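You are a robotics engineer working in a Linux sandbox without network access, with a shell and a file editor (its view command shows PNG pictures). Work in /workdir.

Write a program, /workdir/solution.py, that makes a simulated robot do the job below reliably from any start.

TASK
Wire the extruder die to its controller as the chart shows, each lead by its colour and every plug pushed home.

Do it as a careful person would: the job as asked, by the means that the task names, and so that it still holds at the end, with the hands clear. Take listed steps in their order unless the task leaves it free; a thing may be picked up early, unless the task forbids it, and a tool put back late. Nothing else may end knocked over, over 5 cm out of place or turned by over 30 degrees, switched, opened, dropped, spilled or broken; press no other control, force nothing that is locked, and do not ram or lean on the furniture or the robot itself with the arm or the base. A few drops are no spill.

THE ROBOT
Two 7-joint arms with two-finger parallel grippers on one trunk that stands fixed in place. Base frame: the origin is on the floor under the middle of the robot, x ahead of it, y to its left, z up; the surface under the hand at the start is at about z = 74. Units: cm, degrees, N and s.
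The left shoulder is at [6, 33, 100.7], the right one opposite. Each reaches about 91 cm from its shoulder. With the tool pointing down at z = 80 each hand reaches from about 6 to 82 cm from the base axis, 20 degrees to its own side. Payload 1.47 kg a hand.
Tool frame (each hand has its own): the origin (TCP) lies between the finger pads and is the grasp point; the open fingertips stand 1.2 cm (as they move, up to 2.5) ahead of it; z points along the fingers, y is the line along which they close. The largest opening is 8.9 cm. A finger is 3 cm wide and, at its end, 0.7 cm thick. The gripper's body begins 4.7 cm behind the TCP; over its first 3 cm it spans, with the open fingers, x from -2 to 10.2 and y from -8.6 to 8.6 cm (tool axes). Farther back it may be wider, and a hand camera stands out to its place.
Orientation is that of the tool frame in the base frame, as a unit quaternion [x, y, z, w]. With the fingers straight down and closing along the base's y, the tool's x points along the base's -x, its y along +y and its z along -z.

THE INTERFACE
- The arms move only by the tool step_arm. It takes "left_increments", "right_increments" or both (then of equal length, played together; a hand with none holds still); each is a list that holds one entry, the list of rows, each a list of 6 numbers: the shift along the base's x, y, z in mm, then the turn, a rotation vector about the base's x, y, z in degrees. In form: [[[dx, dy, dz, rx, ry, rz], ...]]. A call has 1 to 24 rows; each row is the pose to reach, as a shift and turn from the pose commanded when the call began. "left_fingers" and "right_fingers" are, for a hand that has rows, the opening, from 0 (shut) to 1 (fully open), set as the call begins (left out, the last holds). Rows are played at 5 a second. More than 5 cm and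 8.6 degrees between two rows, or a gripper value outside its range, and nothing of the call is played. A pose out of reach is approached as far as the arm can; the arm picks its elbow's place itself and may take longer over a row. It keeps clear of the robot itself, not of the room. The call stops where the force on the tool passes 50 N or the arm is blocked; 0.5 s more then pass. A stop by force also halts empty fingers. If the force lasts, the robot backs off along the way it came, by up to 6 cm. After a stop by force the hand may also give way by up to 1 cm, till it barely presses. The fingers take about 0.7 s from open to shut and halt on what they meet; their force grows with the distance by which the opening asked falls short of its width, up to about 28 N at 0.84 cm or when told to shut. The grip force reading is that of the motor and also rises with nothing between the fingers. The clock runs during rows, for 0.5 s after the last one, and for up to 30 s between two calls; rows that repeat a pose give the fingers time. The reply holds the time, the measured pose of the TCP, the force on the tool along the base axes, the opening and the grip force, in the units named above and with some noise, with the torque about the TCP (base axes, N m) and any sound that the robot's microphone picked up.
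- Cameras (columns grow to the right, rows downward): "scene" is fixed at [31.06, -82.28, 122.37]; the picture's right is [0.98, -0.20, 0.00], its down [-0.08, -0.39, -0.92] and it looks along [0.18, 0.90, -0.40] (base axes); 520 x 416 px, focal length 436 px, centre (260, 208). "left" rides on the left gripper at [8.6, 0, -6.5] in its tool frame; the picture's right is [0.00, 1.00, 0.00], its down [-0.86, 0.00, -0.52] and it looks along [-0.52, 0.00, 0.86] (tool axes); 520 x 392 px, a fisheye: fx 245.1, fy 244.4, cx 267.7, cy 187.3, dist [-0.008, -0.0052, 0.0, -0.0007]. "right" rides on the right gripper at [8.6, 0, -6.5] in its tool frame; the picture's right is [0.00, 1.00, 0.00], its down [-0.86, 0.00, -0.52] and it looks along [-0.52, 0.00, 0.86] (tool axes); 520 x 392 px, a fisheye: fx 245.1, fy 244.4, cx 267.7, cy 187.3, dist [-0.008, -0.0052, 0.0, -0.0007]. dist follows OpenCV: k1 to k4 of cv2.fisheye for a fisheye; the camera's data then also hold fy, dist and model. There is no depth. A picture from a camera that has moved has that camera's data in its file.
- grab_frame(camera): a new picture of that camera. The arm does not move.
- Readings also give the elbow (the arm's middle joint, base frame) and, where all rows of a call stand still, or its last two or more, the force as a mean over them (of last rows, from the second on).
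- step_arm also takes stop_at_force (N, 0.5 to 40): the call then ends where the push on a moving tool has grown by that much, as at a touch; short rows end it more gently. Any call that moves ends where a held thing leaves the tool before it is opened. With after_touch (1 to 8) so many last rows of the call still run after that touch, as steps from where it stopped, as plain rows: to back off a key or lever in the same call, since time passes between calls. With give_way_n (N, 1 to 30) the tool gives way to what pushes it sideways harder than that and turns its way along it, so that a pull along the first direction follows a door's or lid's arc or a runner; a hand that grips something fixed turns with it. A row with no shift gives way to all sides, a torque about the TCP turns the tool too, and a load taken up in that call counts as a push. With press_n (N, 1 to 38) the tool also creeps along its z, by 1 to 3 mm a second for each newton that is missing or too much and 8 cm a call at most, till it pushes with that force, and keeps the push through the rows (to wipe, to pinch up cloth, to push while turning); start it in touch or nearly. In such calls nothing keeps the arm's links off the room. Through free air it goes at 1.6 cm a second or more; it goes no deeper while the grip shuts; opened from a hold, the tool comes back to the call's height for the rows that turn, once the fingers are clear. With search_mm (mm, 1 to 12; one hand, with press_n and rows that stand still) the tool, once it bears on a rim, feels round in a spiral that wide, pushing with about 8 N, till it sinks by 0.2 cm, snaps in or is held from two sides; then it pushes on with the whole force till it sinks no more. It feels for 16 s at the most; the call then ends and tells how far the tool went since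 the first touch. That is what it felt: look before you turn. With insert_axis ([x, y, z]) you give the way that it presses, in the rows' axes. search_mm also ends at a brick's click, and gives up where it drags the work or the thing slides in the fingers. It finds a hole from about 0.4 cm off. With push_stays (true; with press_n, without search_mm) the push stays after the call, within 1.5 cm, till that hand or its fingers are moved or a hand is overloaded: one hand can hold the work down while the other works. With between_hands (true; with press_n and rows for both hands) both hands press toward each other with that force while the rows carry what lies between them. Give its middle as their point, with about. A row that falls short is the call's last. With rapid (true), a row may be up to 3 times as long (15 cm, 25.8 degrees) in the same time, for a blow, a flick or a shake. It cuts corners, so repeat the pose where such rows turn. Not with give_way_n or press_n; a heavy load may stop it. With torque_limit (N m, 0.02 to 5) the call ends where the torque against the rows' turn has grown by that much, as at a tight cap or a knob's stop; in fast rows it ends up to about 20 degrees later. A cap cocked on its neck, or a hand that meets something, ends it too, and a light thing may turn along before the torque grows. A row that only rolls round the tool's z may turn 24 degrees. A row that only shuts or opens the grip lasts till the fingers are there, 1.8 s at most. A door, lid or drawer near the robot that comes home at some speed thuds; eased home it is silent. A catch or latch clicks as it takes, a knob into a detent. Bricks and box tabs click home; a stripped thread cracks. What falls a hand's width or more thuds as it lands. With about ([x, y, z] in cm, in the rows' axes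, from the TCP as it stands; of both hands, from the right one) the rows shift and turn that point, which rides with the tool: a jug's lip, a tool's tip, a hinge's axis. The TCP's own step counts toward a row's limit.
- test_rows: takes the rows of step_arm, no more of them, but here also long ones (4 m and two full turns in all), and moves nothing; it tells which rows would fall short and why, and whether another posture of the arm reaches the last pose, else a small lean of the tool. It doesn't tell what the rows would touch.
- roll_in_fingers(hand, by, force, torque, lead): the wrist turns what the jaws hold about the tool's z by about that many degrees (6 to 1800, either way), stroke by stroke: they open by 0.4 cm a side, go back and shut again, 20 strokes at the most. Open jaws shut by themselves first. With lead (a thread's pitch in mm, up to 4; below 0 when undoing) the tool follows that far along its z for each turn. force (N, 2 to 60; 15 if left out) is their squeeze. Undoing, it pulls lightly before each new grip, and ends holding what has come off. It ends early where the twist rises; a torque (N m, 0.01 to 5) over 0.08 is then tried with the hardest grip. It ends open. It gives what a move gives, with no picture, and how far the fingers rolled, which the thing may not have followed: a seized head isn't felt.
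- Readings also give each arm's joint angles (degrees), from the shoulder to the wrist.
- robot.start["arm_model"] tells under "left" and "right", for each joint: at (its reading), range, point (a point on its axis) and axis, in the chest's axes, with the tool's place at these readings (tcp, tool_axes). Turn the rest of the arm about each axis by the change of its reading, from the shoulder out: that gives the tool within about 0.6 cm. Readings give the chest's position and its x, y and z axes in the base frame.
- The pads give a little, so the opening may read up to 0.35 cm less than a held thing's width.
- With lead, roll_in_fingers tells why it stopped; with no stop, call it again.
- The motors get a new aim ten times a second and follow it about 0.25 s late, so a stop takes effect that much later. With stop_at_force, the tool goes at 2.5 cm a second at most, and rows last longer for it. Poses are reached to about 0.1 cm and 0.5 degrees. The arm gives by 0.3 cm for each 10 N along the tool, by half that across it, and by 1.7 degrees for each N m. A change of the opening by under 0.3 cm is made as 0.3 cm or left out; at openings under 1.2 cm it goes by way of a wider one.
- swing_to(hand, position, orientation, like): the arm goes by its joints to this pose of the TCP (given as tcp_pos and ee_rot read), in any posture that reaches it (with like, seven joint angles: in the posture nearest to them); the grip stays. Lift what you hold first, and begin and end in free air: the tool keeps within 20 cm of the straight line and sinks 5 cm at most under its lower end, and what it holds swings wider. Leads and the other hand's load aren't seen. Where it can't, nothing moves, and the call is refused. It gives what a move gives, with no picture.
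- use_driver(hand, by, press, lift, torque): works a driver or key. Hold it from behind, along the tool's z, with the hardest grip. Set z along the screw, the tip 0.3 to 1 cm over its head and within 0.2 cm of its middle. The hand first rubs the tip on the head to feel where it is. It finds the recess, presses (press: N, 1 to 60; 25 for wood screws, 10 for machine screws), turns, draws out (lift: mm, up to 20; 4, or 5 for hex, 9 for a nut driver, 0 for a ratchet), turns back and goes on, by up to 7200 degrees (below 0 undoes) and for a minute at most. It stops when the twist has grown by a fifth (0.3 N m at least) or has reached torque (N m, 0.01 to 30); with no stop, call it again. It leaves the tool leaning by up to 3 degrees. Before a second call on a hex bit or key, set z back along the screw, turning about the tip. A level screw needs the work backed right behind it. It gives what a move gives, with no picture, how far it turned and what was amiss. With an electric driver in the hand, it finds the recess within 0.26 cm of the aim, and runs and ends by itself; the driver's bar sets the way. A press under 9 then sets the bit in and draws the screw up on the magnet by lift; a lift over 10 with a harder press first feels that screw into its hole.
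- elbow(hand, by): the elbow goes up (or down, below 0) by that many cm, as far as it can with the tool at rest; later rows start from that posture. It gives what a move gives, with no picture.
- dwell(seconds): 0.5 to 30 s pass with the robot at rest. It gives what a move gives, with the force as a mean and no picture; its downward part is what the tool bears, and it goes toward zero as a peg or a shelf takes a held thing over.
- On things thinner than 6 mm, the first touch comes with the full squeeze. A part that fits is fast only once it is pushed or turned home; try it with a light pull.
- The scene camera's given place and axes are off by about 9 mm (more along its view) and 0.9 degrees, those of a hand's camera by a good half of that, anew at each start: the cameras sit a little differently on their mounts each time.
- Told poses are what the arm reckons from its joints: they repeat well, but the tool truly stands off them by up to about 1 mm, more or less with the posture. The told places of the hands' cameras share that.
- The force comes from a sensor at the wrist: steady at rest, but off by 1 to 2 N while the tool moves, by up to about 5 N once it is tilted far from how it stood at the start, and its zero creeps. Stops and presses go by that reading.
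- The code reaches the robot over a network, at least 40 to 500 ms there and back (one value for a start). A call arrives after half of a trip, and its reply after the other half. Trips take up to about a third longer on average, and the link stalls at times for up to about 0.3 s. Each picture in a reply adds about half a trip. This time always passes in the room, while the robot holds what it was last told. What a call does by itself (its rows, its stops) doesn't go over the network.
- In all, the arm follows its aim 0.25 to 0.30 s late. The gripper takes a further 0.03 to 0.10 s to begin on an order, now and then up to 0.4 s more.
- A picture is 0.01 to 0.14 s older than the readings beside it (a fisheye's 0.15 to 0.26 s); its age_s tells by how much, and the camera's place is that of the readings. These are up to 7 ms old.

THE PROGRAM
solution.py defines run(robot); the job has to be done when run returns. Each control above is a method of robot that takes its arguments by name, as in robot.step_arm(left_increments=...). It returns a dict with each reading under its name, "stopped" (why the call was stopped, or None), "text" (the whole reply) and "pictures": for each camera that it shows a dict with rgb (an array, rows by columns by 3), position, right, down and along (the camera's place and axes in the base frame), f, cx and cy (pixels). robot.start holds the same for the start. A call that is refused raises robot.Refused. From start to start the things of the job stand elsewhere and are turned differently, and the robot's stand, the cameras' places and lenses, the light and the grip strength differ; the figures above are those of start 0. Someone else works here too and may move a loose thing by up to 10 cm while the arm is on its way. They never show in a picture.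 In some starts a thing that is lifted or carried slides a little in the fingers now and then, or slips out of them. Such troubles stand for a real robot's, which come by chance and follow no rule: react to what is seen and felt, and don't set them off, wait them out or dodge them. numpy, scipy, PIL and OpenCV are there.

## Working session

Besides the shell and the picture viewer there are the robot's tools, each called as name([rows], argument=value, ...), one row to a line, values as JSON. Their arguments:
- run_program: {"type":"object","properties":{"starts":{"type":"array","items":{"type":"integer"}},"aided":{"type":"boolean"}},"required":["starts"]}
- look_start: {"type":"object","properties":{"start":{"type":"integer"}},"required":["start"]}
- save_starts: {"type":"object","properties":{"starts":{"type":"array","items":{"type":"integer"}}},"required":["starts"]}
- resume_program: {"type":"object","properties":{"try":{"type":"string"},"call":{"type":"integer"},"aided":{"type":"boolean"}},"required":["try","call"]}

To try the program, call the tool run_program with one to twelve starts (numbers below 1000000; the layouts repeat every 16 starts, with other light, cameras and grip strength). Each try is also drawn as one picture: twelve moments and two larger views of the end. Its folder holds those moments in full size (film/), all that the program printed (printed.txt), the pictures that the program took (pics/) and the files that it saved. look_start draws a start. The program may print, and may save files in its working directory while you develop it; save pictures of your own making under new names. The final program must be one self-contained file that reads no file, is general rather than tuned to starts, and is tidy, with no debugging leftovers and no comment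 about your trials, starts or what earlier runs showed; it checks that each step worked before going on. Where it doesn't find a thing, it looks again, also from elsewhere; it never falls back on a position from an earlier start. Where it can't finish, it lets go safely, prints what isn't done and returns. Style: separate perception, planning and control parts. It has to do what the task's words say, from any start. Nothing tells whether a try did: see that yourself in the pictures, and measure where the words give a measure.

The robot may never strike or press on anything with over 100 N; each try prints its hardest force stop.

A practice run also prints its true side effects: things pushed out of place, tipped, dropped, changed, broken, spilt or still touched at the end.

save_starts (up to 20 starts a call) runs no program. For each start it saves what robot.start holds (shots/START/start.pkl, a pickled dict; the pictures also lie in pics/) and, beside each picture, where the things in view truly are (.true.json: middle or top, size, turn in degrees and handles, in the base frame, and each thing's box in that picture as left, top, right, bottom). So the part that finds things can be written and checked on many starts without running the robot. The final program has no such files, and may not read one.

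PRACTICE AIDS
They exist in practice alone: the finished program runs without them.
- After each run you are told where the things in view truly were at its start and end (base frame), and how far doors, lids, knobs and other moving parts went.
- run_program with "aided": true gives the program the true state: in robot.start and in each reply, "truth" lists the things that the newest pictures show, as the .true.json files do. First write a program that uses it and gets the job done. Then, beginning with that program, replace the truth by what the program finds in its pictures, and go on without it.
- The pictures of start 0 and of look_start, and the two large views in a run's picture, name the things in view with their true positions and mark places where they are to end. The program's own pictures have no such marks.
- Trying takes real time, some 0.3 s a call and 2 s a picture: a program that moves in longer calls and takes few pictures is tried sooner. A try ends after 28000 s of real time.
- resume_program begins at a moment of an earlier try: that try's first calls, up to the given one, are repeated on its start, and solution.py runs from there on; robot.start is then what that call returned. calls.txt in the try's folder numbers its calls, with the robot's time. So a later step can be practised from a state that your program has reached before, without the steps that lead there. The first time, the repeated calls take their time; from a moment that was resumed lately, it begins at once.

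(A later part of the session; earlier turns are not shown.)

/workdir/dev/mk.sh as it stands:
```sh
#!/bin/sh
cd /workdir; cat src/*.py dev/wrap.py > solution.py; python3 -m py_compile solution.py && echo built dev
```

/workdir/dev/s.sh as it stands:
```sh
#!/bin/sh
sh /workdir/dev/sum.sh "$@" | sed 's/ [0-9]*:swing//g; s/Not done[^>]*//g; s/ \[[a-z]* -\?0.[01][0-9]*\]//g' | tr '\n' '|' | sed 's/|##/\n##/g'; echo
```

```bash
cd /workdir; cut -c1-130 runs/031_start157/log.txt | sed 's/ J-\?[0-9].*heard/ heard/; s/ J-\?[0-9][-0-9,]*//' | tail -26; sh dev/mk.sh; cp -r src bak/src_032
```

```text
  5 PIC v005r
--- CLOSE red [41.09 11.2  74.62] y-123 p0 exact gap2.6 w1.30 c0.00 y-123 roll0 [41.69 12.12 76.91] 
  6 t501 r n10 fing=0.29 [41.98 12.46 78.4 ] y-122 l13.9 F-0,0,0 g 2.64
  7 t503 r n7 stop=4 [41.73 12.05 76.99] y-123 l13.8 F0,0,0 g 2.64
  8 t505 r n4 fing=0 [41.74 12.05 77.  ] y-123 l13.8 F0,0,0 g 1.81
  9 t510 r n21  [60.69  1.28 82.24] y-11 l14.0 F0,0,0 g 1.77
 10 t511 r n2  [60.72  1.25 80.99] y-11 l14.0 F0,0,0 g 1.77
 11 t514 r n8 stop=5 [62.75  0.86 80.97] y-11 l14.0 F-0,0,0 g 1.77
 12 t531 r n3 pres=9 sear=5 [63.58  0.32 81.5 ] y-10 l12.8 F-13,3,4 g 1.73 the right tool went since the 
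 13 t534 r n8  [63.61  0.37 81.41] y-10 l12.2 F-20,2,4 g 1.73
 14 t536 r n10  [63.63  0.39 81.17] y-10 l15.4 F-21,2,4 g 1.73
 15 t538 r n4  [63.98  0.33 81.09] y-10 l15.5 F-18,4,2 g 1.67 heard: snap
 16 t539 r n2  [63.96  0.31 81.08] y-10 l16.1 F-2,7,-5 g 1.67
--- PUSH controller red True off [ 0.16 -0.23  0.13] turn [ 1.68 -2.33  0.74]
 17 t541 r n4 fing=0.3 [63.95  0.32 81.08] y-10 l16.0 F0,0,0 g 2.72
 18 t544 r n8  [61.79 -0.1  90.14] y-11 l16.6 F0,0,0 g 2.72
 19 t545 r n4 fing=1 [51.87 -1.24 92.9 ] y-11 l18.0 F0,0,0 g 8.87
 20 PIC v020r
    track 0.98 [-0.03  0.02  0.  ] 0.0
 21 t547 r n4 fing=1 [61.67 -3.01 89.82] y-11 l7.8 F0,0,0 g 8.87
 22 PIC v022r
    track 0.96 [0.05 0.01 0.  ] 0.1
--- OUT blue -0.0
--- OUT green -0.01
--- OUT red 0.02
END real 108 s, clock 547, calls 22, pics 5
built dev
```

run_program(starts=[173,165,123,105,126,127])

```text
start 173: the program ran to its end; ended at 665 s after 310 calls; force stops 0; side effects: none; picture: runs/032_start173/film.png
truly, at the start (base frame, cm): yellow lead middle [38.8, 8.4, 74.2]; yellow plug middle [36.7, 34.6, 74.6], turned 5.0 degrees; yellow plug middle [40.9, -17.9, 74.6], turned -175.0 degrees; red lead middle [51.3, -0.3, 74.4]; red plug middle [46.7, 25.2, 74.6], turned 13.0 degrees; red plug middle [57.9, -25.2, 74.6], turned -158.0 degrees; blue lead middle [56.2, 20.1, 74.3]; blue plug middle [55.2, 46.1, 74.6], turned 3.0 degrees; blue plug middle [57.5, -5.9, 75.0], turned -175.0 degrees; green lead middle [51.9, 2.4, 74.2]; green plug middle [53.3, 28.7, 74.6], turned -3.0 degrees; green plug middle [49.7, -23.6, 74.6], turned 178.0 degrees; black lead middle [57.1, 0.3, 74.2]; black plug middle [60.4, 26.0, 74.6], turned -7.0 degrees; black plug middle [53.6, -25.1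, 74.6], turned -180.0 degrees; extruder die middle [71.9, 26.9, 85.7], turned -97.0 degrees
truly, at the end (base frame, cm): yellow lead middle [52.0, 12.5, 76.1]; yellow plug middle [63.8, 23.8, 78.9], turned -97.0 degrees; yellow plug middle [64.4, -3.6, 78.9], turned -102.0 degrees; red lead middle [56.5, 16.1, 76.2]; red plug middle [65.0, 35.7, 78.9], turned -95.0 degrees; red plug middle [65.0, 0.3, 78.9], turned -101.0 degrees; blue lead middle [53.3, 7.2, 76.0]; blue plug middle [63.1, 19.9, 78.9], turned -97.0 degrees; blue plug middle [62.6, -11.4, 78.9], turned -102.0 degrees; green lead middle [56.0, 12.1, 76.0]; green plug middle [64.7, 31.7, 78.9], turned -96.0 degrees; green plug middle [63.6, -7.5, 78.9], turned -102.0 degrees; black lead middle [55.2, 14.6, 76.3]; black plug middle [63.9, 27.8, 78.8], turned -97.0 degrees; black plug middle [65.8, 4.2, 78.9], turned -100.0 degrees; heater controller middle [72.0, -5.1, 81.2], turned -101.0 degrees

start 165: the program ran to its end; ended at 706 s after 278 calls; force stops 0; side effects: none; picture: runs/032_start165/film.png
truly, at the start (base frame, cm): yellow lead middle [34.3, -0.1, 74.2]; yellow plug middle [37.8, 26.0, 74.6], turned -8.0 degrees; yellow plug middle [30.7, -26.2, 74.6], turned 172.0 degrees; red lead middle [41.8, -5.2, 74.2]; red plug middle [43.8, 20.8, 74.6], turned -4.0 degrees; red plug middle [39.9, -31.2, 74.6], turned 176.0 degrees; blue lead middle [48.7, 1.3, 74.4]; blue plug middle [46.6, 26.9, 74.6], turned 2.0 degrees; blue plug middle [50.8, -24.3, 74.6], turned -178.0 degrees; green lead middle [49.5, -4.8, 74.3]; green plug middle [51.5, 20.6, 74.6], turned -9.0 degrees; green plug middle [45.7, -29.8, 74.6], turned 168.0 degrees; black lead middle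 [53.9, -5.7, 74.2]; black plug middle [54.8, 20.3, 74.6], turned -2.0 degrees; black plug middle [53.1, -31.8, 74.6], turned 178.0 degrees; heater controller middle [67.2, -11.8, 81.2], turned -92.0 degrees
truly, at the end (base frame, cm): yellow lead middle [48.5, -4.2, 76.3]; yellow plug middle [62.3, 8.0, 78.9], turned -68.0 degrees; yellow plug middle [60.2, -15.7, 78.9], turned -87.0 degrees; red lead middle [47.3, 1.8, 76.3]; red plug middle [57.6, 19.1, 78.9], turned -69.0 degrees; red plug middle [59.8, -11.8, 78.9], turned -87.0 degrees; blue lead middle [50.2, -10.2, 76.1]; blue plug middle [63.5, 4.2, 78.9], turned -69.0 degrees; blue plug middle [60.4, -23.7, 78.9], turned -87.0 degrees; green lead middle [49.6, -3.6, 76.0]; green plug middle [59.3, 15.4, 78.9], turned -68.0 degrees; green plug middle [60.5, -19.7, 78.9], turned -87.0 degrees; black lead middle [47.8, -0.3, 76.2]; black plug middle [60.6, 11.6, 78.9], turned -69.0 degrees; black plug middle [59.6, -7.8, 78.9], turned -86.0 degrees; extruder die middle [68.0, 14.5, 85.7], turned -69.0 degrees

start 123: the program ran to its end; ended at 726 s after 325 calls; force stops 0; side effects: none; picture: runs/032_start123/film.png
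truly, at the start (base frame, cm): yellow lead middle [38.0, -7.8, 74.2]; yellow plug middle [36.5, 18.5, 74.6], turned 3.0 degrees; yellow plug middle [39.5, -34.0, 74.6], turned -177.0 degrees; red lead middle [43.1, 11.8, 74.2]; red plug middle [44.9, 37.8, 74.6], turned -4.0 degrees; red plug middle [41.3, -14.3, 74.6], turned 176.0 degrees; blue lead middle [50.8, -4.8, 74.3]; blue plug middle [47.0, 21.0, 74.7], turned 9.0 degrees; blue plug middle [54.5, -30.6, 74.6], turned -172.0 degrees; green lead middle [46.9, 3.1, 74.2]; green plug middle [51.6, 28.9, 74.6], turned -10.0 degrees; green plug middle [42.2, -22.8, 74.6], turned 170.0 degrees; black lead middle [56.0, 7.6, 74.2]; black plug middle [58.7, 33.6, 74.6], turned -6.0 degrees; black plug middle [53.5, -18.3, 74.6], turned 174.0 degrees; extruder die middle [67.1, 15.1, 85.7], turned -91.0 degrees
truly, at the end (base frame, cm): yellow lead middle [46.4, -1.5, 76.1]; yellow plug middle [59.3, 11.3, 78.9], turned -91.0 degrees; yellow plug middle [57.9, -15.4, 78.9], turned -87.0 degrees; red lead middle [48.1, 6.1, 76.3]; red plug middle [59.4, 23.3, 78.9], turned -91.0 degrees; red plug middle [57.5, -11.3, 78.9], turned -89.0 degrees; blue lead middle [47.8, -8.8, 75.9]; blue plug middle [59.0, 7.3, 78.9], turned -91.0 degrees; blue plug middle [58.0, -23.3, 78.9], turned -88.0 degrees; green lead middle [49.4, 0.0, 76.5]; green plug middle [59.5, 19.3, 78.9], turned -91.0 degrees; green plug middle [58.0, -19.3, 78.9], turned -88.0 degrees; black lead middle [47.9, 6.2, 76.4]; black plug middle [59.2, 15.3, 78.9], turned -91.0 degrees; black plug middle [57.4, -7.4, 78.9], turned -88.0 degrees; heater controller middle [65.6, -15.1, 81.2], turned -88.0 degrees

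start 105: the program ran to its end; ended at 685 s after 309 calls; force stops 0; side effects: none; picture: runs/032_start105/film.png
truly, at the start (base frame, cm): yellow lead middle [30.1, 14.5, 74.2]; yellow plug middle [27.0, 40.6, 74.6], turned 7.0 degrees; yellow plug middle [33.1, -11.6, 74.6], turned -173.0 degrees; red lead middle [49.8, 20.5, 74.5]; red plug middle [46.8, 45.9, 74.6], turned 1.0 degrees; red plug middle [52.5, -4.9, 74.6], turned 177.0 degrees; blue lead middle [48.2, 17.9, 74.2]; blue plug middle [54.2, 43.2, 74.6], turned -13.0 degrees; blue plug middle [42.3, -7.5, 74.6], turned 167.0 degrees; green lead middle [45.8, 8.3, 74.3]; green plug middle [45.3, 34.6, 74.6], turned 0.0 degrees; green plug middle [45.6, -18.0, 74.6], turned -180.0 degrees; black lead middle [51.6, 8.4, 74.4]; black plug middle [51.4, 34.3, 74.8], turned 7.0 degrees; black plug middle [50.3, -17.5, 74.6], turned 179.0 degrees; extruder die middle [65.7, 21.1, 85.7], turned -87.0 degrees
truly, at the end (base frame, cm): yellow lead middle [44.0, 5.1, 76.2]; yellow plug middle [58.2, 16.7, 78.9], turned -87.0 degrees; yellow plug middle [54.6, -8.7, 78.9], turned -90.0 degrees; red lead middle [45.5, 12.0, 76.1]; red plug middle [57.3, 28.7, 78.9], turned -87.0 degrees; red plug middle [54.4, -4.6, 78.9], turned -91.0 degrees; blue lead middle [45.0, -0.3, 76.3]; blue plug middle [58.1, 12.7, 78.9], turned -87.0 degrees; blue plug middle [54.3, -16.6, 78.9], turned -90.0 degrees; green lead middle [46.1, 6.4, 76.2]; green plug middle [57.8, 24.7, 78.9], turned -87.0 degrees; green plug middle [54.6, -12.6, 78.9], turned -91.0 degrees; black lead middle [45.3, 7.1, 76.1]; black plug middle [57.7, 20.7, 78.9], turned -87.0 degrees; black plug middle [54.4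, -0.7, 78.9], turned -90.0 degrees; heater controller middle [62.3, -8.7, 81.2], turned -90.0 degrees

start 126: the program ran to its end; ended at 546 s after 251 calls; force stops 0; side effects: none; picture: runs/032_start126/film.png
truly, at the start (base frame, cm): yellow lead middle [39.0, -3.8, 74.3]; yellow plug middle [34.6, 22.1, 74.6], turned 10.0 degrees; yellow plug middle [43.5, -29.7, 74.6], turned -170.0 degrees; red lead middle [44.6, -11.9, 74.2]; red plug middle [48.5, 13.9, 74.6], turned -9.0 degrees; red plug middle [40.7, -37.7, 74.6], turned 171.0 degrees; blue lead middle [56.0, -3.7, 74.4]; blue plug middle [51.5, 20.8, 74.6], turned -5.0 degrees; blue plug middle [60.0, -28.4, 74.6], turned 168.0 degrees; green lead middle [56.3, -2.9, 74.3]; green plug middle [56.7, 23.3, 74.6], turned -1.0 degrees; green plug middle [56.2, -28.9, 74.6], turned -177.0 degrees; black lead middle [54.5, -9.8, 74.3]; black plug middle [59.4, 15.6, 74.6], turned -4.0 degrees; black plug middle [49.1, -35.2, 74.6], turned 169.0 degrees; extruder die middle [75.5, 13.5, 85.7], turned -91.0 degrees
truly, at the end (base frame, cm): yellow lead middle [56.4, -4.4, 76.4]; yellow plug middle [67.8, 9.5, 78.9], turned -90.0 degrees; yellow plug middle [66.8, -21.5, 78.9], turned -87.0 degrees; red lead middle [58.2, 1.0, 76.6]; red plug middle [67.7, 21.5, 78.9], turned -89.0 degrees; red plug middle [66.4, -17.5, 78.9], turned -88.0 degrees; blue lead middle [57.1, -11.5, 76.4]; blue plug middle [67.5, 5.5, 78.9], turned -91.0 degrees; blue plug middle [67.0, -29.4, 78.9], turned -88.0 degrees; green lead middle [60.8, -4.1, 76.7]; green plug middle [67.9, 17.5, 78.9], turned -90.0 degrees; green plug middle [67.0, -25.5, 78.9], turned -87.0 degrees; black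 lead middle [56.0, -2.0, 75.8]; black plug middle [67.6, 13.5, 78.9], turned -90.0 degrees; black plug middle [66.1, -13.5, 78.9], turned -87.0 degrees; heater controller middle [74.5, -21.1, 81.2], turned -87.0 degrees

start 127: the program ran to its end; ended at 708 s after 314 calls; force stops 0; side effects: none; picture: runs/032_start127/film.png
truly, at the start (base frame, cm): yellow lead middle [34.1, -2.1, 74.2]; yellow plug middle [29.1, 23.7, 74.6], turned 11.0 degrees; yellow plug middle [39.1, -27.9, 74.6], turned -169.0 degrees; red lead middle [40.1, -3.1, 74.2]; red plug middle [37.3, 22.8, 74.6], turned 6.0 degrees; red plug middle [42.8, -29.0, 74.6], turned -174.0 degrees; blue lead middle [51.2, 16.1, 74.4]; blue plug middle [47.1, 40.8, 74.6], turned 0.0 degrees; blue plug middle [51.8, -8.7, 74.7], turned 170.0 degrees; green lead middle [51.0, -5.8, 74.2]; green plug middle [46.3, 20.0, 74.6], turned 9.0 degrees; green plug middle [55.8, -31.5, 74.6], turned -170.0 degrees; black lead middle [50.8, 5.6, 74.4]; black plug middle [50.2, 31.4, 74.6], turned 3.0 degrees; black plug middle [50.1, -20.0, 74.6], turned -176.0 degrees; extruder die middle [64.9, 16.5, 85.7], turned -99.0 degrees
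truly, at the end (base frame, cm): yellow lead middle [44.2, 0.0, 76.0]; yellow plug middle [56.7, 13.7, 78.9], turned -98.0 degrees; yellow plug middle [55.4, -14.4, 78.9], turned -88.0 degrees; red lead middle [47.1, 7.8, 76.1]; red plug middle [58.3, 25.6, 78.9], turned -97.0 degrees; red plug middle [55.0, -10.3, 78.9], turned -88.0 degrees; blue lead middle [48.3, -2.0, 77.4]; blue plug middle [55.9, 9.8, 78.9], turned -99.0 degrees; blue plug middle [55.4, -22.3, 78.9], turned -89.0 degrees; green lead middle [49.5, 0.7, 77.3]; green plug middle [57.9, 21.6, 78.9], turned -98.0 degrees; green plug middle [55.5, -18.3, 78.9], turned -88.0 degrees; black lead middle [48.9, -0.7, 77.3]; black plug middle [57.1, 17.6, 78.9], turned -95.0 degrees; black plug middle [54.8, -6.4, 78.9], turned -87.0 degrees; heater controller middle [63.1, -14.1, 81.2], turned -88.0 degrees
```

```bash
cd /workdir; sh dev/s.sh 032_start173 032_start165 032_start123 032_start105 032_start126 032_start127; grep -h 'track' runs/032_start165/log.txt | head -8 | tr '\n' ' '
```

```text
## 032_start173|28:swing|59 d bla 60,26 y83 WAY body(c1.49 r-16) lay43,23|73 c blu 56,-5 y-77 body(c1.38 r0) lay48,-3|89 d gre 53,28 y87 body(c1.97 r0) lay51,26|104 c blu 49,-3 y-87 OK |120 d blu 54,35 y85 OK |135 c gre 50,-24 y-92 OK |151 d gre 51,28 y112 OK |167 c bla 54,-25 y-94 OK |184 d yel 37,34 y95 OK |200 c yel 41,-17 y-90 OK |216 c red 58,-24 y-82 OK |233 d red 47,27 y101 OK 0.17,-0.21,-0.01|248 d bla 36,32 y152 body(c1.72 r0) lay39,32|263 d bla 39,32 y131 <274 the left hand was stopped with the plug: it fell short.>|278 d bla 39,32 y131 (nosink) OK 0.60,-0.12,-0.49|END real 1321 s, clock 665, calls 310, pics 68
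## 032_start165|7:swing TRACK0.99,0.78,-4.2,4.6|89 d gre 52,20 y82 OK |104 d bla 55,21 y88 hook(c3.09 r-36)|113 d bla 50,19 y92 (nosink) OK  <127 Trying NOTINPLACE die>|136 d blu 47,27 y92 OK |154 c blu 51,-25 y-91 OK |169 c gre 45,-30 y-86 OK |185 c red 40,-31 y-94 OK |201 c bla 53,-32 y-94 (nosink) OK 0.26,-0.03,0.05|219 d red 45,25 y74 OK |234 d yel 38,26 y83 OK |252 c yel 31,-26 y-95 OK |END real 1235 s, clock 706, calls 278, pics 61
## 032_start123|6:swing|61 c bla 54,-18 y-96 WAY body(c2.37 r10) lay36,-12|76 c red 41,-14 y-94 body(c2.22 r0) lay48,-11|92 c red 48,-11 y-93 OK |107 d blu 47,21 y99 body(c1.53 r-10) lay41,20 <119 the left hand was stopped with the plug: stopped in row 5 (left hand): the held thing left t>|122 d blu 47,21 y99 body(c2.48 r0) lay41,20|137 d blu 41,20 y104 OK 0.24,-0.08,0.03|155 c blu 55,-31 y-100 body(c1.12 r0) lay50,-33|171 d yel 37,18 y93 OK 0.27,-0.06,-0.02|187 c gre 42,-23 y-101 OK |203 d gre 51,26 y77 OK 0.26,0.06,-0.00|218 c blu 50,-33 y-100 OK |233 d red 45,33 y90 OK 0.22,-0.07,-0.01|249 c bla 36,-13 y-128 (nosink) OK |269 d bla 59,34 y77 body(c1.12 r0) lay54,33|284 d bla 54,33 y71 OK 0.29,0.01,0.02|299 c yel 40,-32 y-91 OK  [gre 0.23]|END real 1271 s, clock 726, calls 325, pics 71
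## 032_start105|27:swing|60 c red 52,-5 y-92 WAY hook(c2.76 r36)|70 c red 47,-5 y-95 WAY body(c1.91 r0) lay35,-2|88 c bla 50,-17 y-75 body(c1.22 r10) lay42,-14|102 c bla 41,-15 y-84 OK |120 c blu 42,-8 y-103 WAY body(c1.24 r-10) lay37,-7|134 c gre 46,-18 y-89 OK |149 d gre 46,34 y86 OK |165 d bla 52,34 y85 body(c1.95 r0) lay45,35|181 d bla 45,35 y83 OK |197 c red 35,-3 y-112 (nosink) OK |213 d red 47,41 y83 OK |229 d blu 54,41 y77 OK |248 c blu 37,-8 y-105 OK |264 d yel 27,40 y98 OK |284 c yel 33,-12 y-68 OK |END real 1188 s, clock 685, calls 309, pics 68
## 032_start126|6:swing|56 d bla 60,15 y86 OK |72 d gre 57,23 y89 body(c1.25 r0) lay57,20|88 d gre 57,21 y74 OK |104 c red 41,-38 y-99 OK |119 d red 49,15 y79 OK |135 c blu 60,-28 y-101 WAY lay47,-27|147 c gre 56,-28 y-92 OK |162 c bla 50,-31 y-100 OK |177 d blu 52,22 y107 OK |193 c blu 47,-27 y-113 OK -0.21,-0.10,0.04|209 d yel 35,22 y135 OK |227 c yel 48,-21 y-125 OK |END real 1057 s, clock 546, calls 251, pics 59
## 032_start127|27:swing|60 c blu 52,-8 y-102 WAY body(c2.15 r16) lay32,-6|74 c bla 50,-20 y-90 WAY body(c1.22 r10) lay32,-15|88 d gre 46,20 y91 body(c2.60 r0) lay43,16|103 d gre 43,16 y92 body(c1.98 r0) lay43,16|118 d gre 43,16 y94 OK 0.30,-0.11,-0.05|140 c gre 52,-22 y-72 hook(c2.76 r0)|149 c gre 47,-22 y-73 OK |164 d bla 50,31 y85 body(c1.94 r0) lay45,31|179 d bla 45,32 y98 (nosink) OK |195 c red 43,-29 y-85 (nosink) OK |210 c bla 32,-16 y-108 (nosink) OK |226 d red 37,27 y97 OK |242 c yel 39,-27 y-79 OK |258 d yel 29,23 y102 OK |274 d blu 47,39 y88 OK |290 c blu 32,-6 y-143 OK |END real 1350 s, clock 708, calls 314, pics 71|
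    track 0.99 [ 0.78 -4.2   0.  ] 4.6     track 0.98 [ 0.17 -0.07  0.  ] 0.4     track 0.91 [-0.25 -0.12  0.  ] 0.2     track 0.88 [-0.02 -0.04  0.  ] 0.2     track 0.89 [ 0.  -0.1  0. ] 0.1     track 0.85 [0.03 0.02 0.  ] -0.3     track 0.98 [-0.18  0.07  0.  ] -0.1     track 0.95 [-0.05  0.04  0.  ] 0.1 
```

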